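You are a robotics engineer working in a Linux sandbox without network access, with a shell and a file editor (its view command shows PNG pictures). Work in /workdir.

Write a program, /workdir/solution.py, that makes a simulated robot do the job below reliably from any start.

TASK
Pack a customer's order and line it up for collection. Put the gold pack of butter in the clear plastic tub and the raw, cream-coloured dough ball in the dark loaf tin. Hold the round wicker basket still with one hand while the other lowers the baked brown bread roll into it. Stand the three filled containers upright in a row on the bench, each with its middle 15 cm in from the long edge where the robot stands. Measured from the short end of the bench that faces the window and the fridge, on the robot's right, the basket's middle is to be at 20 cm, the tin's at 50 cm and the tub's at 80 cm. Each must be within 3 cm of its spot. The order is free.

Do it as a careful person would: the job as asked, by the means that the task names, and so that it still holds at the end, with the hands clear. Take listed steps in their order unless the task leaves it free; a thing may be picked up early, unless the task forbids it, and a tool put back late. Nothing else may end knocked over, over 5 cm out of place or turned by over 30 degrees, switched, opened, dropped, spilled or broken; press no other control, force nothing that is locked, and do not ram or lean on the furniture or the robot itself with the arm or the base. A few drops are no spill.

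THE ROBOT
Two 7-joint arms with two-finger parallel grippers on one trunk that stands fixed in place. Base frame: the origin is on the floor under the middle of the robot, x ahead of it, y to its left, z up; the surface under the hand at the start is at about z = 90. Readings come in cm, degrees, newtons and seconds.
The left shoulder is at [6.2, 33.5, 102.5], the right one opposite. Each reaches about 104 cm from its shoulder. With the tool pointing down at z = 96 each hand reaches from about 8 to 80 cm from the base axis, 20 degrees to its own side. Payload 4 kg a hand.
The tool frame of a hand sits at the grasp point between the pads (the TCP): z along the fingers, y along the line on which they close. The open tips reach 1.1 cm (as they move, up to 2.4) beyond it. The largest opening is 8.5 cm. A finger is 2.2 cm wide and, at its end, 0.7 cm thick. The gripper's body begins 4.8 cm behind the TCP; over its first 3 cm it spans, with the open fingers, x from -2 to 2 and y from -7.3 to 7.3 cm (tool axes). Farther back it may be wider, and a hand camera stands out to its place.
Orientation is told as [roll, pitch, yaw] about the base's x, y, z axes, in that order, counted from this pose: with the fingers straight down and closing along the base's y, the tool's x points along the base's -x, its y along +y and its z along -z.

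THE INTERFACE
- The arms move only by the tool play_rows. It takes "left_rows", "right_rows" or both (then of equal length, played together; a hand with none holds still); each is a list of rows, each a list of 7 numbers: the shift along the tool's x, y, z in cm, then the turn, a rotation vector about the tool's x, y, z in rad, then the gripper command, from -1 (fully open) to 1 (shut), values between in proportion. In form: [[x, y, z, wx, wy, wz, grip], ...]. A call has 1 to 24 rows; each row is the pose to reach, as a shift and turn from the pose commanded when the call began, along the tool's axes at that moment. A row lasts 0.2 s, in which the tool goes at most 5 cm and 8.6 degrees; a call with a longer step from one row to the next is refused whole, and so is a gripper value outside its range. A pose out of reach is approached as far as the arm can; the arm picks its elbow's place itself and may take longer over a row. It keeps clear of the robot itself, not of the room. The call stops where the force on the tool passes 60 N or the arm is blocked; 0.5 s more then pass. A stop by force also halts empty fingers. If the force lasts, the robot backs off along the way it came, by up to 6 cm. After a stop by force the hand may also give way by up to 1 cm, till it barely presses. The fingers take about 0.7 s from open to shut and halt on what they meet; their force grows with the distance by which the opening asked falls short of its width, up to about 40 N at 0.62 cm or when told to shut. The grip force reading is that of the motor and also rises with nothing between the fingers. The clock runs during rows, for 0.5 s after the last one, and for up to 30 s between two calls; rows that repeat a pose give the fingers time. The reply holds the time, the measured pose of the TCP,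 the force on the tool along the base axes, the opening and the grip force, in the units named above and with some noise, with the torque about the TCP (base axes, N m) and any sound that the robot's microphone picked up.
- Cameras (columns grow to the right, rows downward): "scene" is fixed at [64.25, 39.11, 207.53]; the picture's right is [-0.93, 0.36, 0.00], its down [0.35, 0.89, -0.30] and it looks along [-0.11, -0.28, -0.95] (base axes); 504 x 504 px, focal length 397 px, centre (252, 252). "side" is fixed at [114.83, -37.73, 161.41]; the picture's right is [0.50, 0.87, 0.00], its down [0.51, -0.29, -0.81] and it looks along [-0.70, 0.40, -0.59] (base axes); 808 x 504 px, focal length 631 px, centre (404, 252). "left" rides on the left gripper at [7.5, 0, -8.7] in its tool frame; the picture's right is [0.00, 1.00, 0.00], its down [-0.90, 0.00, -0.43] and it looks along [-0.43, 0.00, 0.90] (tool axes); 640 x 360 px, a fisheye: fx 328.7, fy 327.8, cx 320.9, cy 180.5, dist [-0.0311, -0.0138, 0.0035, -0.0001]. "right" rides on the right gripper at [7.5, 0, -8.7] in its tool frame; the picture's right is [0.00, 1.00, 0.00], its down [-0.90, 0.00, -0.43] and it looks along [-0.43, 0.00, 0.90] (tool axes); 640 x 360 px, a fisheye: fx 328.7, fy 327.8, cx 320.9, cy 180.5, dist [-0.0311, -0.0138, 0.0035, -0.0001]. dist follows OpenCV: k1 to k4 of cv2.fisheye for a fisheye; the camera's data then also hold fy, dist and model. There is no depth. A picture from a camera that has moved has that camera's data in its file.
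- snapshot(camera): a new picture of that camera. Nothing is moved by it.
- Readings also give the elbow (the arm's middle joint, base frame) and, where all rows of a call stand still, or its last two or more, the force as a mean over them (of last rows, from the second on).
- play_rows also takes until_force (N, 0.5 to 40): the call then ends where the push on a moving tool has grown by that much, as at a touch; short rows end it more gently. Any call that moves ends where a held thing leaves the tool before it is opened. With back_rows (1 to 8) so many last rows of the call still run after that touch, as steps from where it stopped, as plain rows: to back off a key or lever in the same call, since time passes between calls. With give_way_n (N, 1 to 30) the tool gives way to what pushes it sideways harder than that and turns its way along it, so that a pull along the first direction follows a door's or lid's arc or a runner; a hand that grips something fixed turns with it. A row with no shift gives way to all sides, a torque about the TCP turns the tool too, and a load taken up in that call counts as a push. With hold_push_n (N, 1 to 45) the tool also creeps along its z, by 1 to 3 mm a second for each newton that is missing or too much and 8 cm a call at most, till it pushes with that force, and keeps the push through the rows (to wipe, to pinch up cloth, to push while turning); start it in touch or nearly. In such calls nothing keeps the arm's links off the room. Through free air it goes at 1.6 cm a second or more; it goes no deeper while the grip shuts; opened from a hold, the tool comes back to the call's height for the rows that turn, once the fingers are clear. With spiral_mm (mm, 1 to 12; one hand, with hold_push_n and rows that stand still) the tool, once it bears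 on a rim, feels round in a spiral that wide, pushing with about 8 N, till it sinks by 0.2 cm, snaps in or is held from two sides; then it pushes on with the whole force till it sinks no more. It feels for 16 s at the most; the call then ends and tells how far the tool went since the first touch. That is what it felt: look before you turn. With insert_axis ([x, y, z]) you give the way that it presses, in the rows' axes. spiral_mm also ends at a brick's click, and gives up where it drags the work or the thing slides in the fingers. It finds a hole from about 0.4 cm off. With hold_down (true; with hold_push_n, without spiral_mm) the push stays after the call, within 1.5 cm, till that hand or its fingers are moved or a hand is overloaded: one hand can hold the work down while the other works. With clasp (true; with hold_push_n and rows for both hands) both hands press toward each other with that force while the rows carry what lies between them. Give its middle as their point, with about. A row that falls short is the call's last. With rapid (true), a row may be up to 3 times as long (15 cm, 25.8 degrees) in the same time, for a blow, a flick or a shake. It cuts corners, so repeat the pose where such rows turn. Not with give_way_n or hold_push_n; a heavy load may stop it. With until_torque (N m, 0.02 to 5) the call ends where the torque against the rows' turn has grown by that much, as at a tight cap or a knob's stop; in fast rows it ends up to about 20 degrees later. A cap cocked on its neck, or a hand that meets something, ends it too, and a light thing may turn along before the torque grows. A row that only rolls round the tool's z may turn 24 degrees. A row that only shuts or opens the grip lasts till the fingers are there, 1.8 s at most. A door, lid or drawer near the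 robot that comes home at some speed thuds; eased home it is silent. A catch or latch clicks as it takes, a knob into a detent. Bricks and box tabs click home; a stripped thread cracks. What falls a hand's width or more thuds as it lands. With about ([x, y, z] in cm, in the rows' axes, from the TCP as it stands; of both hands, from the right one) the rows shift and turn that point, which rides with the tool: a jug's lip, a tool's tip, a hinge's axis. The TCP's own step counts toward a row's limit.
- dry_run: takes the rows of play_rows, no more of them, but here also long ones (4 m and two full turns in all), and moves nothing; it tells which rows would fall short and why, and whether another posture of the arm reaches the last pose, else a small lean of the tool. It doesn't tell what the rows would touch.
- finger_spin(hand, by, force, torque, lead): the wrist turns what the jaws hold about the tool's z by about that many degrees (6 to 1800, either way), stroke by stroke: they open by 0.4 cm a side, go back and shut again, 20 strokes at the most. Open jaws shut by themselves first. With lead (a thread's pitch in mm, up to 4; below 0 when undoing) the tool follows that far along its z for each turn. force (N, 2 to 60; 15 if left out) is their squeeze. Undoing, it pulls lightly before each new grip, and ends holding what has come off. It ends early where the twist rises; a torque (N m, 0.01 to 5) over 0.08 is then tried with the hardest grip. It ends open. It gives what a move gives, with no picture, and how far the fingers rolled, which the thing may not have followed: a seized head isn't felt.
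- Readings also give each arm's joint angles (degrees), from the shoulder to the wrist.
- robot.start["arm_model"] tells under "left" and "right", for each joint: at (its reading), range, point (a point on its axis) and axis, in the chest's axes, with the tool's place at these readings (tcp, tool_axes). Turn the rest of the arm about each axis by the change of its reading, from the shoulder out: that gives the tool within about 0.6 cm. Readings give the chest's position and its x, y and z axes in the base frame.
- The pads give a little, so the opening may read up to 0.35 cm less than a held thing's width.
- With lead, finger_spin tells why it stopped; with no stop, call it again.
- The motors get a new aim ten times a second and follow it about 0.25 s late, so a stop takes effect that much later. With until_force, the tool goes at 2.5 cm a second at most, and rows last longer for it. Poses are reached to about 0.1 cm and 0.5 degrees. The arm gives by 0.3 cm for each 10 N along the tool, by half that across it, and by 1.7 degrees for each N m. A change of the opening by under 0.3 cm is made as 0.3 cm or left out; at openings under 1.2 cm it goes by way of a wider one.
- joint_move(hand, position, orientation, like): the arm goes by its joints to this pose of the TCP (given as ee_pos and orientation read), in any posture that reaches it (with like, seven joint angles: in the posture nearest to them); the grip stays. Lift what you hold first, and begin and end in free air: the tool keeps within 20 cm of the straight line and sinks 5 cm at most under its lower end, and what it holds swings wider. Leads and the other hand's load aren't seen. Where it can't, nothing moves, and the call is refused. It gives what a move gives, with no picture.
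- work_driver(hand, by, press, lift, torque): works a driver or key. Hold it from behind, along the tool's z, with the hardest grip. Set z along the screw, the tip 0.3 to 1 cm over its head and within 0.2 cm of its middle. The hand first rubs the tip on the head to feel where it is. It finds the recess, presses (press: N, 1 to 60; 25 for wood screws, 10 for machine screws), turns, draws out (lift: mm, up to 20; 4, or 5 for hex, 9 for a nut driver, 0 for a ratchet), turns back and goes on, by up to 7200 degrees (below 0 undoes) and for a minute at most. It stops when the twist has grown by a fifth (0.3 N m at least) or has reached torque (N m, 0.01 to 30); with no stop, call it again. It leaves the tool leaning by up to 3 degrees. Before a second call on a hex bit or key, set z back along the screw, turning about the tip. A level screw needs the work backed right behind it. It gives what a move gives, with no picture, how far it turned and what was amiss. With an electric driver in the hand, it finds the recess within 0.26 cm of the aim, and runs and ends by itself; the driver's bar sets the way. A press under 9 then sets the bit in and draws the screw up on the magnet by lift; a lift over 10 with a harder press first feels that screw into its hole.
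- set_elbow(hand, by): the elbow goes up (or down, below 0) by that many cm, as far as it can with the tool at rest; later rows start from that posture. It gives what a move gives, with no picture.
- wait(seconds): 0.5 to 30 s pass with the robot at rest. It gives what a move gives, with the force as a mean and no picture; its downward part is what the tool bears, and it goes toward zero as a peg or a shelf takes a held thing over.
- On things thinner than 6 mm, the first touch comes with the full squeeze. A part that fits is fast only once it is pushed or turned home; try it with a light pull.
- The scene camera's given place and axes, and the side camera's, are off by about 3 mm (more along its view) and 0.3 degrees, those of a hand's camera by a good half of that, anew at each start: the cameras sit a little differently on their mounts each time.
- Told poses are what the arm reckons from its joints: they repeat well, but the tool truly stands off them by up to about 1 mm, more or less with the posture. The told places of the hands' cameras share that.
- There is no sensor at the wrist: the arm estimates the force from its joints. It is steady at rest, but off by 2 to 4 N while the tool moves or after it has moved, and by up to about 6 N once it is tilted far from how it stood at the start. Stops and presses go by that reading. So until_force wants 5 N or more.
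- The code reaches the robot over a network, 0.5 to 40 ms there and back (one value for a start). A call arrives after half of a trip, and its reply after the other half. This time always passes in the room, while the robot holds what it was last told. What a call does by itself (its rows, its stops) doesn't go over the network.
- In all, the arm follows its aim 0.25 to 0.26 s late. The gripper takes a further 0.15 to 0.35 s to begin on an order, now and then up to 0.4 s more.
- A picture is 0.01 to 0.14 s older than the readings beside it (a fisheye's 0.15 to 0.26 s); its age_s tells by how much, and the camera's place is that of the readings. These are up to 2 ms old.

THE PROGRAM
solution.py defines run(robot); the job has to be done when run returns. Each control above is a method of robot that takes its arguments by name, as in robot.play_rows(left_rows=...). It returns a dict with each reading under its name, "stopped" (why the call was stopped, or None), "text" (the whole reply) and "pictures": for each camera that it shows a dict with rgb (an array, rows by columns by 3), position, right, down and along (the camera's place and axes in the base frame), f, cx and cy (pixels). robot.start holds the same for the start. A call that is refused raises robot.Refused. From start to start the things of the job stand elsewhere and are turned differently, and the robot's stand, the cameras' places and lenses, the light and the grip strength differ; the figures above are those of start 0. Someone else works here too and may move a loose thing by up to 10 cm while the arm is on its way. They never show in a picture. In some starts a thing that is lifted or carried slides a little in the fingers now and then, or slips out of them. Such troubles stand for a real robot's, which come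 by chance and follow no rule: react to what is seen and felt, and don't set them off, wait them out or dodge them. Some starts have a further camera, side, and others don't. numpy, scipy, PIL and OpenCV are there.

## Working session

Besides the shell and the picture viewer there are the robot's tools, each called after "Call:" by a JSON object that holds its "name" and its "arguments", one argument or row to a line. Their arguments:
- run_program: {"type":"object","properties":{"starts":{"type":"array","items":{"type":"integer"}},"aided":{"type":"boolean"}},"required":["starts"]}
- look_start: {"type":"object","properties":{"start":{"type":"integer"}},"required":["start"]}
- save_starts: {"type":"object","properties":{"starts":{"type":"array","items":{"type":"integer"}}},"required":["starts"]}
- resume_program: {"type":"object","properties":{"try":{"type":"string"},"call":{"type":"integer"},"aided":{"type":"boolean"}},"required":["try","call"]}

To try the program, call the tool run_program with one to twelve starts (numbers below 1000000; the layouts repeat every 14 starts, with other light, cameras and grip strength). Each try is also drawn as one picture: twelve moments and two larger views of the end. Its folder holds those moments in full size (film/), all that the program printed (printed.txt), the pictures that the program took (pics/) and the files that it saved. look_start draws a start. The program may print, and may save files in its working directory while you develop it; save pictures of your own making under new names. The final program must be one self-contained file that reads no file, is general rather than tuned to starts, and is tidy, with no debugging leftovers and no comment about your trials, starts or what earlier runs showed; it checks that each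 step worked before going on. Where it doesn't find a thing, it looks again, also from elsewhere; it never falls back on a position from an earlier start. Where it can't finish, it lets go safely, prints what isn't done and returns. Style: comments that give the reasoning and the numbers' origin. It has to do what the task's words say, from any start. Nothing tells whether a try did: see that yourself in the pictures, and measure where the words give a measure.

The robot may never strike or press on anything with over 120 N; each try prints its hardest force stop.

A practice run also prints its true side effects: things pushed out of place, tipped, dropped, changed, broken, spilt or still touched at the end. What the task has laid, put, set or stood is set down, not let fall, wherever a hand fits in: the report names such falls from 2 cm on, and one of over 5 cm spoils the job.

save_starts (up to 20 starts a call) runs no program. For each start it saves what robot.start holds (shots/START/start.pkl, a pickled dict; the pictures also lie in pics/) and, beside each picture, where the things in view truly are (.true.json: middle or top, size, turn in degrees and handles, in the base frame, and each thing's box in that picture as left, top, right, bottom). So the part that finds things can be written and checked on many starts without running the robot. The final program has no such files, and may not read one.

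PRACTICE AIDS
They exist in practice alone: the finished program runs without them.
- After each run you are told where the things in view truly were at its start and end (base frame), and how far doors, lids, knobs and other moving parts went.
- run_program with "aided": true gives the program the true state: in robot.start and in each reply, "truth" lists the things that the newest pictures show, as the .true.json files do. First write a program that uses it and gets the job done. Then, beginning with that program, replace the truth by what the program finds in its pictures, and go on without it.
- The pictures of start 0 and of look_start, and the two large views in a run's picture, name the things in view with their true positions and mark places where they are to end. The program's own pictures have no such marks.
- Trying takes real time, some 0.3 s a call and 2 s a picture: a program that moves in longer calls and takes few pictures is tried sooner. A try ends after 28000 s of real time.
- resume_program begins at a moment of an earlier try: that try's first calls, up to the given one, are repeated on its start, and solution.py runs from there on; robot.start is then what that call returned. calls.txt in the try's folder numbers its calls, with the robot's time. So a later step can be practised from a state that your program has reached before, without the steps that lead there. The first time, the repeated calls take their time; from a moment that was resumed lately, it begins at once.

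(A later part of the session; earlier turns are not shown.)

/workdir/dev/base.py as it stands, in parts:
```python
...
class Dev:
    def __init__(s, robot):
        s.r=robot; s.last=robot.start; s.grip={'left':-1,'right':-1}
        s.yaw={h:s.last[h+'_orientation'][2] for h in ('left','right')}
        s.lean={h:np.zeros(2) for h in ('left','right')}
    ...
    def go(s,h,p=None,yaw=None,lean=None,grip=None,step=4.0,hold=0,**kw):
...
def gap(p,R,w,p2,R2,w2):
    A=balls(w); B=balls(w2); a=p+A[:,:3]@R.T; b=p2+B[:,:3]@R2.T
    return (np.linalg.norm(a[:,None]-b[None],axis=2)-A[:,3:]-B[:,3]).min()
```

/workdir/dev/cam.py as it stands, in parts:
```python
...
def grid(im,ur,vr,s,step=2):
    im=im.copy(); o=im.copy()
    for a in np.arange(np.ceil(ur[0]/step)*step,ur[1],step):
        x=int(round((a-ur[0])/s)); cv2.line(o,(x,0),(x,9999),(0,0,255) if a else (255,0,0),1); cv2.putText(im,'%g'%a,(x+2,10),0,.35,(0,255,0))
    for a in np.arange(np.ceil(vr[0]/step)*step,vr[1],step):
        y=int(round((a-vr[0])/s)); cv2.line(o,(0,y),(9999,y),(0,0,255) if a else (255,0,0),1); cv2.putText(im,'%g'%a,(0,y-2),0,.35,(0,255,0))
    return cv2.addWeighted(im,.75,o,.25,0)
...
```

View /tmp/a.png

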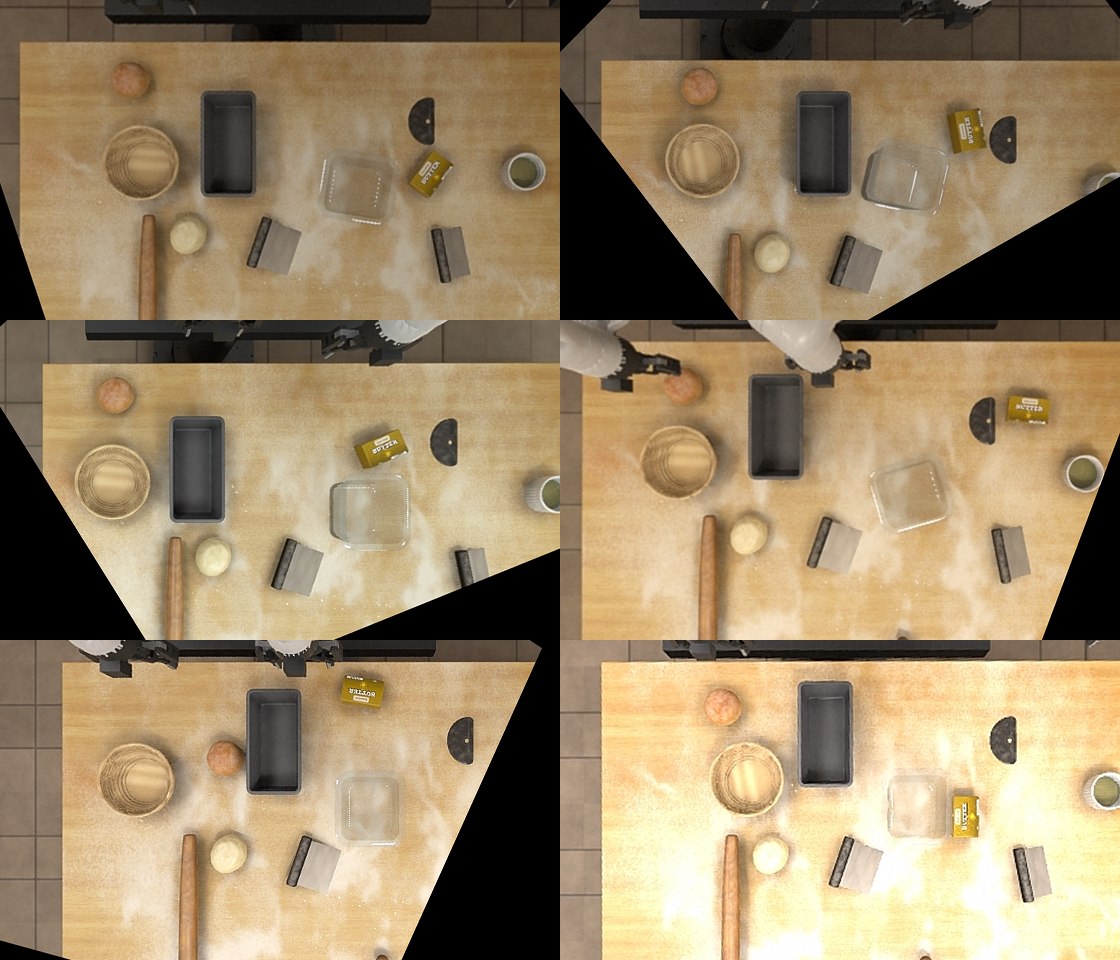

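```bash
mkdir -p /workdir/src && cd /workdir/src && cat > p0_head.py <<'EOF'
"""Pack an order (butter in the tub, dough in the tin, roll in the basket) and line it up.

The program goes round one loop: look at the bench, plan the next step that is possible with room
to spare, look at its things from close by, do the step, and look again. No step relies on an
earlier one having worked, so a thing that was moved or has slipped is simply dealt with anew.

Lengths are in cm, angles in degrees, forces in N, places in the robot's base frame.
"""
from dataclasses import dataclass, replace

import cv2
import numpy as np
from scipy import ndimage
from scipy.spatial.transform import Rotation

# ------------------------------------------------------------------------------------------------
# The job and its things
# ------------------------------------------------------------------------------------------------

BENCH_Z = 90.0                                          # from the robot's description
CONTENT = {"basket": "roll", "tin": "dough", "tub": "butter"}
FROM_END = {"basket": 20.0, "tin": 50.0, "tub": 80.0}   # from the task
FROM_EDGE = 15.0                                        # from the task
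ON_SPOT = 1.6       # the task allows 3 cm; the rest is left for errors of the cameras
FLOOR = 0.7         # thickness of a container's bottom
CLUTTER_TOP = BENCH_Z + 4.7     # other things on the bench are taken to be as tall as a rolling pin
UP = np.array([0.0, 0.0, 1.0])


@dataclass(frozen=True)
class Shape:
    """A thing's measured body: a rectangle with rounded corners, drawn up to its height."""
    half: tuple         # half length and half width
    corner: float       # radius of the corners
    height: float
    wall: float = 0.0   # containers: thickness at the rim
    flare: float = 0.0  # containers: slope of the wall
    pinch: float = 0.0  # containers: lean of the fingers at which it hangs level from its rim
    squeeze: float = 0.0    # contents: the opening that is asked for to hold it


SHAPES = {
    "basket": Shape((8.8, 8.8), 8.8, 6.3, wall=0.8, flare=15, pinch=15),
    # The tin's rolled rim is a hinge between the pads; it stops sagging where the outer
    # fingertip meets the wall, some 10 degrees beyond the wall's own slope.
    "tin": Shape((12.5, 6.5), 1.5, 7.0, wall=1.0, flare=13, pinch=22),
    "tub": Shape((8.8, 8.1), 3.0, 10.0, wall=1.7, flare=8, pinch=8),
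    # 0.4 cm less than its width gives about 20 N, eight times its weight.
    "butter": Shape((5.0, 3.1), 0.2, 4.0, squeeze=5.8),
    # These openings stay under the 7 N that dent soft food. Dough yields, so it needs more.
    "roll": Shape((4.45, 4.45), 4.45, 5.4, squeeze=6.6),
    "dough": Shape((4.7, 4.2), 4.2, 4.8, squeeze=6.0),
}
SOFT = ("roll", "dough")


def heading(angle):
    """Unit vectors in the bench's plane, as (..., 3)."""
    angle = np.radians(angle)
    return np.stack([np.cos(angle), np.sin(angle), np.zeros_like(angle)], -1)


def turn(axis, angle):
    """Rotation matrices about unit axes."""
    return Rotation.from_rotvec(np.radians(angle)[..., None] * np.asarray(axis)).as_matrix()


def wrap(angle, period=360.0):
    return (angle + period / 2) % period - period / 2


def rounded_box(x, y, half, corner):
    """Signed distance to a rounded rectangle round the origin, negative inside."""
    dx, dy = np.abs(x) - half[0] + corner, np.abs(y) - half[1] + corner
    outside = np.hypot(np.maximum(dx, 0), np.maximum(dy, 0))
    return outside + np.minimum(np.maximum(dx, dy), 0) - corner


def outline(half, corner, spacing):
    """Evenly spaced points on a rounded rectangle and their outward normals."""
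    normals = heading(np.concatenate([np.linspace(a, a + 90, 24) for a in (0, 90, 180, 270)]))[:, :2]
    signs = np.repeat([[1, 1], [-1, 1], [-1, -1], [1, -1]], 24, axis=0)
    points = signs * (np.array(half) - corner) + corner * normals
    loop = np.hstack([points, normals])[list(range(96)) + [0]]
    along = np.r_[0, np.cumsum(np.linalg.norm(np.diff(loop[:, :2], axis=0), axis=1))]
    at = np.linspace(0, along[-1], max(8, round(along[-1] / spacing)), endpoint=False)
    even = np.stack([np.interp(at, along, column) for column in loop.T], -1)
    return even[:, :2], even[:, 2:]


def slab(side, above):
    """Distance to an upright body, from the distances beside it and above it."""
    return (np.hypot(np.maximum(side, 0), np.maximum(above, 0))
            + np.minimum(np.maximum(side, above), 0))


@dataclass(frozen=True)
class Thing:
    name: str
    x: float
    y: float
    yaw: float = 0.0            # direction of its length
    foot: float = BENCH_Z

    @property
    def shape(self):
        return SHAPES[self.name]

    @property
    def base(self):
        return np.array([self.x, self.y, self.foot])

    @property
    def axes(self):
        return turn(UP, self.yaw)

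    def apart(self, other):
        return float(np.hypot(self.x - other.x, self.y - other.y))

    def beside(self, points):
        """Distance of points from its outline as seen from above."""
        local = (points - self.base) @ self.axes
        return rounded_box(local[..., 0], local[..., 1], self.shape.half, self.shape.corner)

    def distance(self, points):
        """Distance of points from its body; a container counts as its wall alone."""
        shape, side, up = self.shape, self.beside(points), points[..., 2] - self.foot
        if not shape.wall:
            return slab(side, up - shape.height)
        sin, cos = np.sin(np.radians(shape.flare)), np.cos(np.radians(shape.flare))
        side, up = side + shape.wall / 2, up - shape.height + shape.wall / 2
        return np.hypot(side * cos - up * sin, np.maximum(side * sin + up * cos, 0)) - shape.wall / 2

    def hull(self):
        """Points round its bottom, its middle and its top."""
        shape = self.shape
        points, normals = outline(shape.half, shape.corner, 2.0)
        rings = [np.c_[points - normals * np.tan(np.radians(shape.flare)) * (shape.height - z),
                       np.full(len(points), z)] for z in np.linspace(0, shape.height, 3)]
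        return np.vstack(rings) @ self.axes.T + self.base

    def holds(self, item):
        return self.beside(item.base) < -3.0    # a content's least half width


@dataclass(frozen=True)
class Bench:
    corner: np.ndarray      # the near corner on the robot's right
    yaw: float              # direction from the near edge into the bench

    def inside(self, points):
        """How far points lie inside the two edges that are within the robot's reach."""
        return ((points - self.corner) @ turn(UP, self.yaw))[..., :2].min(-1)

    def spot(self, name):
        x, y, _ = self.corner + turn(UP, self.yaw) @ [FROM_EDGE, FROM_END[name], 0]
        return Thing(name, x, y, self.yaw)


class Setback(Exception):
    """A step can't go on as planned; the bench has to be looked at again."""


EOF
cat > p1_arm.py <<'EOF'
# ------------------------------------------------------------------------------------------------
# The arms
# ------------------------------------------------------------------------------------------------

WIDEST = 8.5                                    # the gripper's largest opening
UPPER_ARM, FOREARM, HAND = 42.1, 31.4, 30.9     # joint to joint in the robot's arm model
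STRAIGHT_DOWN = np.diag([-1.0, 1.0, -1.0])      # the tool's axes at orientation [0, 0, 0]
TRAVEL_Z = BENCH_Z + 16.0       # the fingertips then pass 3.5 cm over the tub, the tallest thing
PADS = 12                       # the first so many of hand_balls() are the finger pads


@dataclass(frozen=True)
class Pose:
    """Place (..., 3) and axes (..., 3, 3) of a tool; one pose or an array of them."""
    at: np.ndarray
    axes: np.ndarray

    def __getitem__(self, index):
        return Pose(self.at[index], self.axes[index])

    def __len__(self):
        return len(self.at)

    def raised(self, by):
        return Pose(self.at + np.asarray(by)[..., None] * UP, self.axes)

    def backed(self, by):
        return Pose(self.at - np.asarray(by)[..., None] * self.axes[..., 2], self.axes)

    def hover(self):
        """Drawn back along the fingers to the travelling height, and far enough for an overview."""
        return self.backed(np.maximum(13.0, (self.at[..., 2] - TRAVEL_Z) / self.axes[..., 2, 2]))

    def carried(self, start, end):
        """The pose that keeps its hold on a thing which goes from start to end."""
        spin = end.axes @ start.axes.T
        return Pose(end.base + (self.at - start.base) @ spin.T, spin @ self.axes)

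    def points(self, local):
        return self.at[..., None, :] + local @ np.swapaxes(self.axes, -1, -2)

    def local(self, points):
        return (points - self.at) @ self.axes


def stacked(poses):
    return Pose(np.stack([pose.at for pose in poses]), np.stack([pose.axes for pose in poses]))


def pitched(yaw, pitch):
    """Tool axes with both fingers equally high; a positive pitch lowers the camera's side."""
    return turn(UP, yaw) @ turn([0, 1, 0], -np.asarray(pitch)) @ STRAIGHT_DOWN


def tip_reach(opening):
    """How far the fingertips stand beyond the TCP: they swing on 5.7 cm links, 1.1 to 2.4 cm."""
    return np.sqrt(5.7 ** 2 - (opening / 2 - 0.6) ** 2) - 3.27


def hand_balls(opening):
    """Balls (middles, radii) that cover the hand, in tool axes; measured from its outline."""
    tip, pad = tip_reach(opening), opening / 2 + 0.6
    knuckle = np.array([pad + 1.4, tip - 4.7])
    crank = np.array([5.4 + 0.08 * opening, -6.3 - 0.27 * opening])
    sides = (-1, 1)
    balls = [(0.5 * a, b * pad, tip - z, 0.65) for a in sides for b in sides for z in (0.6, 1.8, 3.0)]
    for y, z in np.linspace(knuckle, crank, 3):
        balls += [(0.8 * a, b * y, z, 1.05) for a in sides for b in sides]
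    for b in sides:
        balls += [(0, 1.5 * b, -6.8, 2.0),          # palm
                  (7.9, 0.8 * b, -9.7, 1.95),       # camera
                  (5.8, 2.4 * b, -16.5, 2.4),       # housing on the wrist
                  (-4.4, 0, -10.2 + b, 1.75)]       # box opposite the camera
    balls += [(5, 0, -11.5, 1.5), (0, 0, -12, 3.9)] + [(0, 0, z, 4.8) for z in (-17, -22, -27, -31)]
    balls = np.array(balls, float)
    return balls[:, :3], balls[:, 3]


class Arm:
    """One arm: what it reaches, and its moves in the base frame."""

    def __init__(self, robot, name):
        self.robot, self.name = robot, name
        self.side = 1 if name == "left" else -1
        joints = robot.start["arm_model"][name]["point"]
        self.shoulder = np.array([*joints[0][:2], joints[1][2]]) + robot.start["chest position"]
        self.reply = robot.start
        self.asked = WIDEST
        # At rest the hand is by its shoulder, out of the other's way, and looks over the bench.
        self.rest = Pose(self.shoulder + [24.0, self.side * 4.0, 19.0], pitched(-self.side * 25.0, 0))

    def read(self, key):
        return self.reply[f"{self.name}_{key}"]

    @property
    def pose(self):
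        axes = Rotation.from_euler("xyz", self.read("orientation"), degrees=True).as_matrix()
        return Pose(np.array(self.read("ee_pos"), float), axes @ STRAIGHT_DOWN)

    def posture(self, pose):
        """With the elbow up: the wrist's bearing and distance, the forearm's direction, and the
        last joint's twist, counted from the gap in its range."""
        reach = pose.at - HAND * pose.axes[..., 2] - self.shoulder
        far = np.linalg.norm(reach, axis=-1)
        bearing = np.degrees(np.arctan2(reach[..., 1], reach[..., 0]))
        cosine = (far ** 2 + FOREARM ** 2 - UPPER_ARM ** 2) / (2 * far * FOREARM)
        rise = (np.arcsin(reach[..., 2] / far) - np.arccos(np.clip(cosine, -1, 1)))[..., None]
        forearm = np.cos(rise) * heading(bearing) + np.sin(rise) * UP
        hinge = np.cross(forearm, pose.axes[..., 2])
        twist = np.arctan2(-(hinge * pose.axes[..., 0]).sum(-1), (hinge * pose.axes[..., 1]).sum(-1))
        return bearing, far, forearm, self.side * np.degrees(twist) % 360

    def slack(self, pose):
        """Room to the ends of the joints' ranges, as cm at the tool; negative is out of reach.

        The elbow is straight at 73.5 cm and folded at 24 cm, the wrist bends by 117 degrees and
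        the last joint stops 5 degrees short of its gap. A margin is kept from each."""
        _, far, forearm, twist = self.posture(pose)
        bend = np.degrees(np.arccos(np.clip((forearm * pose.axes[..., 2]).sum(-1), -1, 1)))
        return np.min([72.0 - far, far - 28.0, (112 - bend) / 3, (bend - 20) / 3,
                       (160 - np.abs(twist - 180)) / 4], axis=0)

    def balls(self, pose, opening):
        """Balls that cover the hand, the forearm and the upper arm at one pose."""
        middles, radii = hand_balls(opening)
        wrist = pose.at - HAND * pose.axes[:, 2]
        elbow = wrist - FOREARM * self.posture(pose)[2]
        links = np.vstack([np.linspace(wrist, elbow, 6), np.linspace(elbow, self.shoulder, 7)])
        return np.vstack([pose.points(middles), links]), np.r_[radii, np.full(len(links), 7.0)]

    def yaw_and_lean(self, pose):
        """Split the tool's axes into a yaw, taken the way round that the last joint can go, and a
        lean (rotation vector) that follows it."""
        along = pose.axes[:, 2]
        axis = np.cross(-UP, along)
        lean = axis / max(np.linalg.norm(axis), 1e-9) * np.arccos(np.clip(-along[2], -1, 1))
        across = Rotation.from_rotvec(-lean).apply(pose.axes[:, 1])
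        bearing, _, _, twist = self.posture(pose)
        about = bearing + self.side * twist
        return about + wrap(np.degrees(np.arctan2(-across[0], across[1])) - about), lean

    def between(self, start, end, level=False, via=None, step=3.5):
        """Poses from start to end in steps that a row may take. With level, the lean turns along
        with the yaw, so that a held thing stays as level as it was."""
        (yaw0, lean0), (yaw1, lean1) = self.yaw_and_lean(start), self.yaw_and_lean(end)
        if level:
            lean0, lean1 = turn(UP, -yaw0) @ lean0, turn(UP, -yaw1) @ lean1
        corners = np.array([start.at, (start.at + end.at) / 2 if via is None else via, end.at])
        along = np.r_[0, np.cumsum(np.linalg.norm(np.diff(corners, axis=0), axis=1) + 1e-6)]
        angle = abs(yaw1 - yaw0) + np.degrees(np.linalg.norm(lean1 - lean0))
        count = int(max(along[-1] / step, angle / 7.0)) + 1     # a row may turn by 8.6 degrees
        part = np.arange(1, count + 1) / count
        at = np.stack([np.interp(part * along[-1], along, column) for column in corners.T], -1)
        yaws = turn(UP, yaw0 + part * (yaw1 - yaw0))
        leans = Rotation.from_rotvec(lean0 + part[:, None] * (lean1 - lean0)).as_matrix()
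        return Pose(at, (yaws @ leans if level else leans @ yaws) @ STRAIGHT_DOWN)

    def play(self, steps, **options):
        """Play rows of (shift, turn); the reason comes back if the call was stopped."""
        grip = 1 - 2 * self.asked / WIDEST
        rows = [[*map(float, step), grip] for step in steps]
        self.reply = self.robot.play_rows(**{f"{self.name}_rows": rows}, **options)
        return self.reply["stopped"]

    def follow(self, path, **options):
        for first in range(0, len(path), 24):       # a call takes 24 rows
            now, part = self.pose, path[first:first + 24]
            turns = Rotation.from_matrix(now.axes.T @ part.axes).as_rotvec()
            steps = np.c_[now.local(part.at), turns]
            # Where the arm fell short, the way on from there is longer than a row may be.
            if np.linalg.norm(steps[0, :3]) > 4.9 or np.linalg.norm(steps[0, 3:]) > 0.148:
                return "the arm fell short"
            stopped = self.play(steps, **options)
            if stopped:
                return stopped
        return None

    def move(self, end, level=False, via=None, step=3.5):
        """Go to a pose through free air, and make sure of being there."""
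        for _ in range(3):
            stopped = self.follow(self.between(self.pose, end, level, via, step))
            if stopped and stopped != "the arm fell short":
                raise Setback(stopped)
            via, now = None, self.pose
            askew = np.degrees(Rotation.from_matrix(now.axes.T @ end.axes).magnitude())
            if np.linalg.norm(now.at - end.at) < 0.8 and askew < 2.5:
                return
        raise Setback(f"the {self.name} hand doesn't get to its pose")

    def feel(self, end, force):
        """Go straight to a pose until something pushes back; gives the distance left to go."""
        stopped = self.follow(self.between(self.pose, end, step=0.9), until_force=force)
        if stopped and "left the tool" in stopped:
            raise Setback(stopped)
        return float(np.linalg.norm(self.pose.at - end.at))

    def grip(self, opening, keep_tips=False):
        """Set the fingers and give them time. With keep_tips the hand draws back by as much as
        the closing fingers lengthen, so that they don't press their thing into the bench."""
        back = tip_reach(opening) - tip_reach(self.asked) if keep_tips else 0.0
        self.asked = opening
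        self.play([[0, 0, -back * part, 0, 0, 0] for part in (0.3, 0.7, 1, 1, 1, 1)])
        return self.read("opening")

    def withdraw(self):
        """Draw the empty hand back along its fingers, up to the travelling height."""
        now = self.pose
        if now.at[2] < TRAVEL_Z - 1:
            back = now.backed((now.at[2] - TRAVEL_Z) / now.axes[2, 2])
            self.follow(self.between(now, back, step=2.0))

    def travel(self, end, opening=WIDEST):
        """Take the empty hand over everything on the bench to a pose that is as high."""
        self.withdraw()
        self.asked = opening
        self.move(end)


EOF
cat > p2_plan.py <<'EOF'
# ------------------------------------------------------------------------------------------------
# Planning: which hand takes a thing how, and along which way
# ------------------------------------------------------------------------------------------------

RIM_OPENING = 4.0       # leaves over 1 cm on either side of the thickest rim
BUTTER_OPENING = 7.8    # 0.8 cm on either side of the pack
BUTTER_RELEASE = 6.8    # wider than this, the finger links jam in the tub


def open_for(name):
    return RIM_OPENING if name in CONTENT else BUTTER_OPENING if name == "butter" else WIDEST


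def open_after(name):
    return BUTTER_RELEASE if name == "butter" else open_for(name)


def held_opening(name):
    return SHAPES[name].wall or SHAPES[name].squeeze


def rim_grips(thing):
    """Poses that pinch a container's wall, and a cost for each. The pads lie flat on the wall; the
    hand may swing sideways along it, which adds reach and makes room."""
    shape = thing.shape
    if thing.name == "basket":
        places = [(a, shape.half[0], 0, 0) for a in range(0, 360, 20)]
    else:
        places = [(a, shape.half[1], 0, 0) for a in (90, 270)]
        if thing.name == "tub":
            places += [(a, shape.half[0], 0, 0) for a in (0, 180)]
        else:   # off its middle the tin hangs askew, but dough in it may leave no other place
            places += [(a, shape.half[1], s, 2.5) for a in (90, 270) for s in (-7.5, 7.5)]
    options = [(*place, swing, flip) for place in places
               for swing in (0, -15, 15, -30, 30, -40, 40) for flip in (1, -1)]
    angle, out, along, cost, swing, flip = np.array(options, float).T
    normal, tangent = heading(thing.yaw + angle), heading(thing.yaw + angle + 90)
    at = (thing.base + normal * (out - shape.wall / 2)[:, None] + tangent * along[:, None]
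          + UP * (shape.height - 0.5))
    sin, cos = np.sin(np.radians(shape.pinch)), np.cos(np.radians(shape.pinch))
    across = normal * cos - UP * sin
    fingers = np.einsum("nij,nj->ni", turn(across, swing), -UP * cos - normal * sin)
    across = across * flip[:, None]
    return Pose(at, np.stack([np.cross(across, fingers), across, fingers], -1)), cost + (swing / 35) ** 2


def item_grips(thing, yaws, pitches):
    """Poses that take a content from above, closing across the given yaws."""
    yaw, pitch = (grid.ravel() for grid in np.meshgrid(yaws, pitches))
    if thing.name in SOFT:
        # Soft things are widest 1.7 cm up, so the open fingers' lower corners go to 0.5 cm.
        lean = np.radians(np.abs(pitch))
        height = 0.5 + tip_reach(WIDEST) * np.cos(lean) + 1.1 * np.sin(lean)
    else:
        # By its upper half only: the finger links then stay high, where the tub is wide.
        height = np.full(len(yaw), thing.shape.height - 0.1)
    return Pose(thing.base + height[:, None] * UP, pitched(yaw, pitch)), yaw, pitch


def closed_on(name, pose):
    """Where the hand is once it has closed at this pose (see Arm.grip)."""
    return pose.backed(tip_reach(SHAPES[name].squeeze) - tip_reach(WIDEST)) if name in SOFT else pose


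@dataclass(frozen=True)
class Step:
    """One thing carried by one hand."""
    arm: Arm
    thing: Thing
    pick: Pose
    goal: Thing
    place: Pose
    merit: float
    into: Thing = None      # the container that it goes into
    helper: Arm = None      # the hand that holds this container still,
    hold: Pose = None       # and where


class Planner:
    """Judges poses and ways by the room round them, for one state of the bench."""

    def __init__(self, arms, bench, things, clutter, margin):
        self.arms, self.bench, self.things, self.clutter = arms, bench, things, clutter
        self.margin = margin        # the least room that is accepted

    def after(self, moved):
        """The planner for the bench as it is once this thing, with what it holds, has moved."""
        things = {**self.things, moved.name: moved}
        if self.filled(moved.name):
            item = self.things[CONTENT[moved.name]]
            things[item.name] = replace(item, x=moved.x, y=moved.y)
        return Planner(self.arms, self.bench, things, self.clutter, self.margin)

    def filled(self, name):
        item = self.things.get(CONTENT.get(name))
        return item is not None and name in self.things and self.things[name].holds(item)

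    def placed(self, name, within=ON_SPOT):
        return name in self.things and self.things[name].apart(self.bench.spot(name)) < within

    def load(self, name):
        return (name, CONTENT[name]) if self.filled(name) else (name,)

    def room(self, points, skip=(), other=None):
        """Distance of points from the things, the clutter and the other arm's balls."""
        # Clutter is mostly lower than assumed, and its map is coarse: it counts for 1 cm less.
        room = slab(self.clutter.distance(points), points[..., 2] - CLUTTER_TOP) + 1.0
        for thing in self.things.values():
            if thing.name not in skip:
                room = np.minimum(room, thing.distance(points))
        if other is not None:
            for middle, radius in zip(*other):      # the robot must not touch itself: 0.8 cm more
                room = np.minimum(room, np.linalg.norm(points - middle, axis=-1) - radius - 0.8)
        return room

    def hand_room(self, poses, opening, touched, skip=(), other=None):
        """Least room round the hand at each pose. It is meant to be close to the touched things,
        so its pads may meet them and the rest has only to miss them."""
        middles, radii = hand_balls(opening)
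        points = poses.points(middles)
        room = self.room(points, (*skip, *(thing.name for thing in touched)), other) - radii
        body, radii = points[..., PADS:, :], radii[PADS:]
        close = np.min([body[..., 2] - BENCH_Z] + [thing.distance(body) for thing in touched], axis=0)
        return np.minimum(room.min(-1), (close - radii).min(-1) + 1.3)

    def merit(self, arm, poses, opening, touched, skip=(), other=None):
        """How good poses are to come to and leave along the fingers; -inf where they won't do."""
        slack = np.minimum(arm.slack(poses), arm.slack(poses.hover()))
        merit, able = np.full(len(poses), -np.inf), np.flatnonzero(slack > 0)
        if len(able):
            way = stacked([poses[able].backed(by) for by in (0, 2, 4, 7, 10)])
            room = self.hand_room(way, opening, touched, skip, other).min(0)
            merit[able] = np.where(room < self.margin, -np.inf,
                                   np.minimum(room, 3.0) + 0.4 * np.minimum(slack[able], 3.0))
        return merit

    def way(self, step, start=None):
        """The lowest clear way for a step, as (lifted pose, corner or None, pose over the goal).
        A thing that is carried low comes to no harm if it slips."""
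        arm, name = step.arm, step.thing.name
        pick = closed_on(name, step.pick)
        hull, skip = pick.local(step.thing.hull()), self.load(name)
        start = pick if start is None else start
        other = step.helper and step.helper.balls(step.hold, held_opening(step.into.name))

        def room(poses):
            hand = self.hand_room(poses, held_opening(name), (), skip, other)
            return np.minimum(hand, self.room(poses.points(hull), skip, other).min(-1))

        chord = step.place.at - start.at
        aside = np.cross(UP, chord) / max(np.hypot(*chord[:2]), 1e-6)
        least = step.into.shape.height + 1.5 if step.into else 0
        for lift in sorted({max(lift, least) for lift in (1.5, 4.0, 6.5, 9.0, 12.0)}):
            high = start.raised(max(0, pick.at[2] + lift - (step.thing.foot - BENCH_Z) - start.at[2]))
            over = step.place.raised(lift - (step.goal.foot - BENCH_Z))
            enough = min(1.2, room(high) - 0.1, max(room(over) - 0.1, self.margin))
            for offset in (0, -5, 5, -10, 10, -16, 16):
                via = (high.at + over.at) / 2 + offset * aside if offset else None
                path = arm.between(high, over, level=True, via=via, step=1.5)
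                if (room(path).min() >= enough and arm.slack(path).min() > -1.0
                        and (via is None or self.bench.inside(via) > 8)):
                    return high, via, over
        return None

    def best(self, steps):
        """The best of the steps that has a way; those far down the list aren't worth the time."""
        steps = sorted(steps, key=lambda step: -step.merit)[:12]
        return next((step for step in steps if self.way(step)), None)

    def free(self, goal, gap):
        hull = goal.hull()
        return (self.room(hull, self.load(goal.name)).min() > gap and self.bench.inside(hull).min() > 0
                and all(thing.beside(goal.base) > 0 and goal.beside(thing.base) > 0
                        for thing in self.things.values() if thing.name not in self.load(goal.name)))

    def shift(self, spot):
        """Carry a container by its rim to a spot, and stand it square to the bench."""
        thing, steps = self.things[spot.name], []
        grips, cost = rim_grips(thing)
        square = wrap(spot.yaw - thing.yaw, 180 if thing.name == "tin" else 90)
        turns = {"basket": (0, -30, 30), "tin": (square, 0), "tub": (square, 0)}[thing.name]
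        for arm in self.arms:
            picks = self.merit(arm, grips, RIM_OPENING, [thing]) - cost
            able = np.flatnonzero(picks > -np.inf)
            for rank, by in enumerate(turns):
                goal = replace(spot, yaw=thing.yaw + by)
                if not (len(able) and self.free(goal, max(self.margin, 0.6))):
                    continue
                places = grips[able].carried(thing, goal)
                merits = picks[able] - 1.5 * rank + self.merit(
                    arm, places, RIM_OPENING, [goal], self.load(thing.name))
                for n in np.argsort(-merits)[:8]:
                    pick, place = grips[able[n]], places[n]
                    turned = arm.yaw_and_lean(place)[0] - arm.yaw_and_lean(pick)[0]
                    # Not the long way round the last joint's gap.
                    if merits[n] > -np.inf and abs(turned - by) < 90:
                        steps.append(Step(arm, thing, pick, goal, place, merits[n]))
        return self.best(steps)

    def transfers(self, arm, goal, yaws, into=None, other=None):
        """Steps that take a content to a goal, with the hand at one of these yaws there."""
        thing = self.things[goal.name]
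        pitches = np.arange(-40, 41, 8)
        across = (0, 180) if thing.name == "butter" else np.arange(0, 360, 15)
        picks, pick_yaw, pick_pitch = item_grips(thing, thing.yaw + np.array(across), pitches)
        places, place_yaw, place_pitch = item_grips(goal, yaws, pitches)
        first = self.merit(arm, picks, open_for(thing.name), [thing], other=other)
        if thing.name == "dough":   # across its narrow side, which just fits between the fingers
            first -= (wrap(pick_yaw - thing.yaw, 180) / 30) ** 2
        places = closed_on(thing.name, places)
        last = self.merit(arm, places, open_after(thing.name), [into] if into else [],
                          (thing.name,), other)
        # Butter has to come down as level as it lay; a soft lump settles by itself.
        tipped = np.abs(pick_pitch[:, None] - place_pitch)
        twists = arm.posture(picks)[3][:, None] - arm.posture(places)[3]
        merits = (first[:, None] + last - (pick_pitch[:, None] / 35) ** 2 - tipped / 12
                  - np.abs(twists) / 120)
        merits[tipped > (16 if thing.name in SOFT else 0)] = -np.inf
        steps = []
        for i, k in zip(*np.unravel_index(np.argsort(-merits, axis=None)[:12], merits.shape)):
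            if merits[i, k] > -np.inf:
                laid = replace(goal, yaw=thing.yaw + place_yaw[k] - pick_yaw[i])
                steps.append(Step(arm, thing, picks[i], laid, places[k], merits[i, k], into))
        return steps

    def lay(self, spot):
        """Lay a content on the bench at a spot."""
        yaws = self.things[spot.name].yaw + np.arange(0, 360, 30)
        steps = [step for arm in self.arms for step in self.transfers(arm, spot, yaws)]
        return self.best([step for step in steps if self.free(step.goal, 2.0)])

    def fill(self, name):
        """Put a container's content into it."""
        into = self.things[name]
        goal = Thing(CONTENT[name], into.x, into.y, foot=BENCH_Z + FLOOR)
        if name != "basket":
            # The open hand fits into the tin and the tub only with its width along their length.
            yaws = into.yaw + np.array([90, 270])
            return self.best([step for arm in self.arms
                              for step in self.transfers(arm, goal, yaws, into)])
        steps = []
        grips, cost = rim_grips(into)
        for helper, arm in (self.arms, self.arms[::-1]):
            holds = self.merit(helper, grips, RIM_OPENING, [into]) - cost / 2
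            # The holding hand keeps to its own side of the basket, so the arms don't cross.
            wrists = grips.backed(HAND).at - into.base
            toward = (helper.shoulder - arm.shoulder) / np.linalg.norm(helper.shoulder - arm.shoulder)
            holds[wrists @ toward < 5] = -np.inf
            for n in np.argsort(-holds)[:10]:
                if holds[n] > -np.inf:
                    other = helper.balls(grips[n], into.shape.wall)
                    steps += [replace(step, helper=helper, hold=grips[n], merit=step.merit + holds[n])
                              for step in self.transfers(arm, goal, np.arange(0, 360, 20), into, other)[:3]]
        return self.best(steps)

    def useful(self):
        """A step that does a part of the job, if one is possible now."""
        known = [name for name in CONTENT if name in self.things]
        empty = [name for name in known if CONTENT[name] in self.things and not self.filled(name)]
        step = self.fill("basket") if "basket" in empty else None
        for name in known:
            if not step and not self.placed(name):
                step = self.shift(self.bench.spot(name))
                # An empty basket may only go where both hands get at it.
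                if step and name == "basket" and name in empty and not self.after(step.goal).fill(name):
                    step = None
        for name in empty:
            # Dough lies where the tin is pinched, so the tin is filled at its spot.
            if not step and (name == "tub" or name == "tin" and self.placed(name)):
                step = self.fill(name)
        return step

    def free_spots(self, name):
        """Free places near a thing, nearest first and well apart, off the others' spots."""
        thing, spots = self.things[name], []
        others = [self.bench.spot(other) for other in CONTENT if other != name]
        for far in (7, 11, 15, 20, 26):
            for angle in range(0, 360, 30):
                x, y, _ = thing.base + far * heading(angle)
                spot = replace(thing, x=x, y=y, foot=BENCH_Z)
                hull = spot.hull()
                if (self.free(spot, 3.0) and self.bench.inside(hull).min() > 3
                        and all(other.beside(hull).min() > 2.5 for other in others)
                        and all(spot.apart(taken) > 7 for taken in spots)):
                    spots.append(spot)
        return spots

    def making_room(self):
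        """The shortest move of a thing out of the way after which a useful step is possible."""
        packed = [CONTENT[name] for name in CONTENT if self.filled(name)]
        spots = [spot for name in self.things if name not in packed
                 and not (self.filled(name) and self.placed(name)) for spot in self.free_spots(name)]

        def effort(spot):   # handling does a soft thing no good, and a placed container is done
            return (spot.apart(self.things[spot.name]) + 6 * (spot.name in SOFT)
                    + 20 * (spot.name in CONTENT and self.placed(spot.name)))

        for spot in sorted(spots, key=effort):
            step = self.shift(spot) if spot.name in CONTENT else self.lay(spot)
            if step and self.after(step.goal).useful():
                return step
        return None


EOF
cd /workdir; cat > dev/plan_test.py <<'EOF'
import sys,time,json,glob,pickle,types
exec(open('src/p0_head.py').read()+open('src/p1_arm.py').read()+open('src/p2_plan.py').read())
N={'butter pack':'butter','dough tub':'tub','dough ball':'dough','loaf tin':'tin','proving basket':'basket','bread roll':'roll'}
def true_things(L):
    T={}
    for t in L:
        if t['name'] in N:
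            n=N[t['name']]; yaw=t.get('yaw',0)
            if n=='dough':
                c=np.array(t['corners']); a,b=c[0]-c[2],c[1]-c[3]; v=a if np.linalg.norm(a)>np.linalg.norm(b) else b; yaw=np.degrees(np.arctan2(v[1],v[0]))
            T[n]=Thing(n,t['centre'][0],t['centre'][1],float(yaw))
    return T
def load_start(i):
    s=pickle.load(open(f'shots/{i}/start.pkl','rb')); L=[]
    for f in glob.glob(f'shots/{i}/pics/*.true.json'): L+=json.load(open(f))['things']
    T=true_things(L); d=T['dough']
    return s,T,Bench(np.array([d.x-48.2,d.y-43.1,90.]),0.)
class TrueClutter:
    def __init__(s,b): s.b=b
    def distance(s,p):
        q=p-s.b.corner; x,y=q[...,0],q[...,1]
        return np.min([rounded_box(x-70.2,y-33.2,(27.5,2),1.5),rounded_box(x-51.4,y-64.1,(7,5.5),1),rounded_box(x-20,y-100.7,(6,3.3),2),rounded_box(x-33,y-125,(4.5,4.5),4.5),rounded_box(x-53,y-107.8,(7,4.5),1)],axis=0)
def desc(st):
    f=lambda a,p:'(%.0f %.0f y%.0f l%.0f)'%(p.at[0],p.at[1],a.yaw_and_lean(p)[0],np.degrees(np.linalg.norm(a.yaw_and_lean(p)[1])))
    return '%s %s%s %s>%s m%.1f'%(st.arm.name[0],st.thing.name,'>'+st.into.name if st.into else '',f(st.arm,st.pick),f(st.arm,st.place),st.merit)+(' hold'+f(st.helper,st.hold) if st.helper else '')
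def simulate(s,T,b,verbose=True):
    robot=types.SimpleNamespace(start=s); arms=[Arm(robot,'left'),Arm(robot,'right')]; out=[]
    for k in range(12):
        t=time.time(); st=None
        P=Planner(arms,b,T,TrueClutter(b),1)
        if all(P.filled(n) and P.placed(n) for n in CONTENT): return True,out
        for m in (1.0,0.3):
            P=Planner(arms,b,T,TrueClutter(b),m); st=P.useful(); tag=''
            if not st: st=P.making_room(); tag='ROOM '
            if st: break
        if not st: return False,out
        h,v,o=P.way(st)
        out.append('  %s%s lift %.1f%s [%.1f] %.1fs'%(tag,desc(st),h.at[2]-st.pick.at[2],' via' if v is not None else '',m,time.time()-t))
        T=P.after(st.goal).things
    return False,out
if __name__=='__main__':
    for i in map(int,sys.argv[1:]):
        s,T,b=load_start(i); ok,out=simulate(s,T,b); print(i,ok); print('\n'.join(out))
EOF
python3 - <<'EOF'
import sys; sys.argv=['x']; exec(open('/workdir/dev/plan_test.py').read().split("if __name__")[0].replace("open('src","open('/workdir/src"))
import os; os.chdir('/workdir')
for i in (0,8):
    s,T,b=load_start(i); robot=types.SimpleNamespace(start=s)
    for n in ('left','right'):
        a=Arm(robot,n); print(a.posture(a.pose),a.yaw_and_lean(a.pose),s[n+'_joint angles'],a.slack(a.rest),a.yaw_and_lean(a.rest)[0])
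print(pitched(0,20)[:,2])
EOF
python3 dev/plan_test.py 0 3 7
```

```text
(np.float64(-33.331186592665205), np.float64(58.82125201509576), array([ 0.82203792, -0.54061872,  0.17884367]), np.float64(33.24634875968944)) (np.float64(-0.10000000000000853), array([-1.74532659e-03,  3.04617265e-06,  0.00000000e+00])) [26.9, 5.3, -7.0, 74.3, 0.6, 100.4, 146.2] 2.271055828418928 335.0
(np.float64(31.423785752100827), np.float64(57.786222406383345), array([0.84035279, 0.5134325 , 0.17376492]), np.float64(31.523785752100824)) (np.float64(-0.09999999999999787), array([ 0., -0.,  0.])) [30.8, 2.7, -0.4, 77.2, 0.0, 100.2, 148.8] 2.271055828418928 -335.0
(np.float64(42.8686164923988), np.float64(59.016527346159556), array([0.72104113, 0.66929715, 0.17927918]), np.float64(317.1313835076012)) (np.float64(360.0), array([ 0., -0.,  0.])) [-20.0, 5.3, 26.6, 74.8, -2.4, 100.5, -133.9] 2.271055828418928 335.0
(np.float64(29.16948989939218), np.float64(56.74678757427594), array([0.86002617, 0.48005155, 0.17293204]), np.float64(29.16948989939218)) (np.float64(0.0), array([ 0., -0.,  0.])) [34.7, -0.1, 5.8, 80.0, 0.0, 100.1, 151.1] 2.271055828418928 -335.0
[ 0.34202014  0.         -0.93969262]
0 True
  l tin (52 3 y180 l22)>(40 5 y180 l22) m8.4 lift 1.5 [1.0] 2.2s
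  l tub (56 32 y89 l8)>(33 29 y90 l8) m8.4 lift 1.5 [1.0] 2.3s
  l dough>tin (73 -8 y156 l24)>(40 -1 y90 l24) m6.2 lift 9.2 [1.0] 2.3s
  l butter>tub (47 60 y167 l0)>(40 29 y180 l0) m6.1 lift 11.5 [1.0] 2.3s
  ROOM r basket (49 -23 y-270 l15)>(56 -36 y-270 l15) m8.4 lift 1.5 [1.0] 11.4s
  r roll>basket (40 -31 y-300 l24)>(64 -36 y-280 l24) m8.5 hold(63 -28 y195 l42) lift 12.6 via [1.0] 2.1s
  r basket (58 -41 y-230 l15)>(34 -36 y-230 l15) m5.8 lift 1.5 [0.3] 0.2s
3 False
  l tin (52 3 y180 l22)>(45 0 y180 l22) m8.4 lift 1.5 [1.0] 2.1s
  r dough>tin (78 -13 y-189 l24)>(45 -6 y-90 l24) m5.8 lift 9.2 [1.0] 2.1s
  l butter>tub (42 19 y111 l0)>(64 32 y178 l0) m6.7 lift 11.5 [1.0] 2.2s
  l tub (57 32 y88 l8)>(38 24 y90 l8) m8.3 lift 1.5 [1.0] 2.1s
7 True
  r basket (59 -45 y-88 l15)>(42 -41 y-88 l15) m8.4 lift 1.5 [1.0] 1.4s
  r roll>basket (41 -28 y-90 l16)>(50 -41 y-140 l16) m8.4 hold(42 -44 y107 l42) lift 12.6 via [1.0] 1.2s
  l tin (58 -7 y180 l22)>(50 -5 y180 l22) m8.4 lift 1.5 [1.0] 0.0s
  r dough>tin (83 -18 y-189 l24)>(50 -11 y-90 l24) m5.7 lift 9.2 [1.0] 0.0s
  ROOM l tub (64 17 y90 l8)>(61 23 y90 l8) m8.4 lift 1.5 [1.0] 0.1s
  l butter>tub (55 11 y161 l16)>(68 23 y90 l16) m3.9 lift 11.5 [1.0] 0.0s
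  l tub (61 23 y270 l8)>(42 19 y270 l8) m8.4 lift 1.5 [1.0] 0.0s
```

```bash
cd /workdir; sed -i 's/pitched(-self.side \* 25.0, 0))/pitched(self.side * 35.0, 0))/' src/p1_arm.py; cat > dev/dbg1.py <<'EOF'
import sys; a=sys.argv[1:]; exec(open('/workdir/dev/plan_test.py').read().split("if __name__")[0])
for i in map(int,a):
    s,T,b=load_start(i); robot=types.SimpleNamespace(start=s); arms=[Arm(robot,'left'),Arm(robot,'right')]
    P=Planner(arms,b,T,TrueClutter(b),-3); into=T['basket']; L,R=arms
    grips,cost=rim_grips(into); holds=P.merit(L,grips,4,[into])-cost/2
    goal=Thing('roll',into.x,into.y,foot=90.7)
    for n in np.argsort(-holds)[:14]:
        other=L.balls(grips[n],.8)
        picks,py,pp=item_grips(T['roll'],np.arange(0,360,15),np.arange(-40,41,8)); places,qy,qp=item_grips(goal,np.arange(0,360,20),np.arange(-40,41,8)); places=closed_on('roll',places)
        f=P.merit(R,picks,8.5,[T['roll']],other=other); l=P.merit(R,places,8.5,[into],('roll',),other); k=np.argmax(l)
        d=grips[n].at-into.base
        print(i,'az %.0f lean %.0f yaw %.0f hold %.1f | pick %.1f | place %.1f yaw %.0f pitch %.0f slack %.1f room %.1f alone %.1f'%(np.degrees(np.arctan2(d[1],d[0])),np.degrees(np.linalg.norm(L.yaw_and_lean(grips[n])[1])),L.yaw_and_lean(grips[n])[0],holds[n],f.max(),l[k],qy[k],qp[k],R.slack(places[k]),P.hand_room(places[k],8.5,[into],('roll',),other),P.hand_room(places[k],8.5,[into],('roll',))))
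EOF
python3 dev/dbg1.py 0
```

```text
0 az 160 lean 15 yaw 70 hold 4.2 | pick 3.0 | place 2.4 yaw 100 pitch 32 slack 12.8 room 1.2 alone 1.3
0 az 160 lean 15 yaw 250 hold 4.2 | pick 3.3 | place 2.4 yaw 100 pitch 32 slack 12.8 room 1.2 alone 1.3
0 az 140 lean 15 yaw 230 hold 4.2 | pick 3.3 | place 2.5 yaw 100 pitch 32 slack 12.8 room 1.3 alone 1.3
0 az 140 lean 15 yaw 50 hold 4.2 | pick 3.3 | place 2.5 yaw 100 pitch 32 slack 12.8 room 1.3 alone 1.3
0 az 180 lean 21 yaw 268 hold 4.1 | pick 3.3 | place 1.9 yaw 120 pitch 24 slack 10.3 room 1.1 alone 1.6
0 az 180 lean 21 yaw 88 hold 4.1 | pick 3.3 | place 1.9 yaw 120 pitch 24 slack 10.3 room 1.1 alone 1.6
0 az 140 lean 21 yaw 232 hold 4.1 | pick 3.3 | place 2.5 yaw 100 pitch 32 slack 12.8 room 1.3 alone 1.3
0 az 140 lean 21 yaw 52 hold 4.1 | pick 3.3 | place 2.5 yaw 100 pitch 32 slack 12.8 room 1.3 alone 1.3
0 az 160 lean 21 yaw 248 hold 4.1 | pick 3.3 | place 2.3 yaw 100 pitch 24 slack 14.0 room 1.1 alone 1.6
0 az 160 lean 21 yaw 68 hold 4.1 | pick 3.3 | place 2.3 yaw 100 pitch 24 slack 14.0 room 1.1 alone 1.6
0 az 140 lean 21 yaw 228 hold 3.9 | pick 3.3 | place 2.5 yaw 100 pitch 32 slack 12.8 room 1.3 alone 1.3
0 az 140 lean 21 yaw 48 hold 3.9 | pick 3.3 | place 2.5 yaw 100 pitch 32 slack 12.8 room 1.3 alone 1.3
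0 az 180 lean 33 yaw 86 hold 3.8 | pick 3.3 | place 1.9 yaw 120 pitch 24 slack 10.3 room 1.1 alone 1.6
0 az 160 lean 33 yaw 66 hold 3.8 | pick 3.3 | place 2.4 yaw 100 pitch 32 slack 12.8 room 1.2 alone 1.3
```

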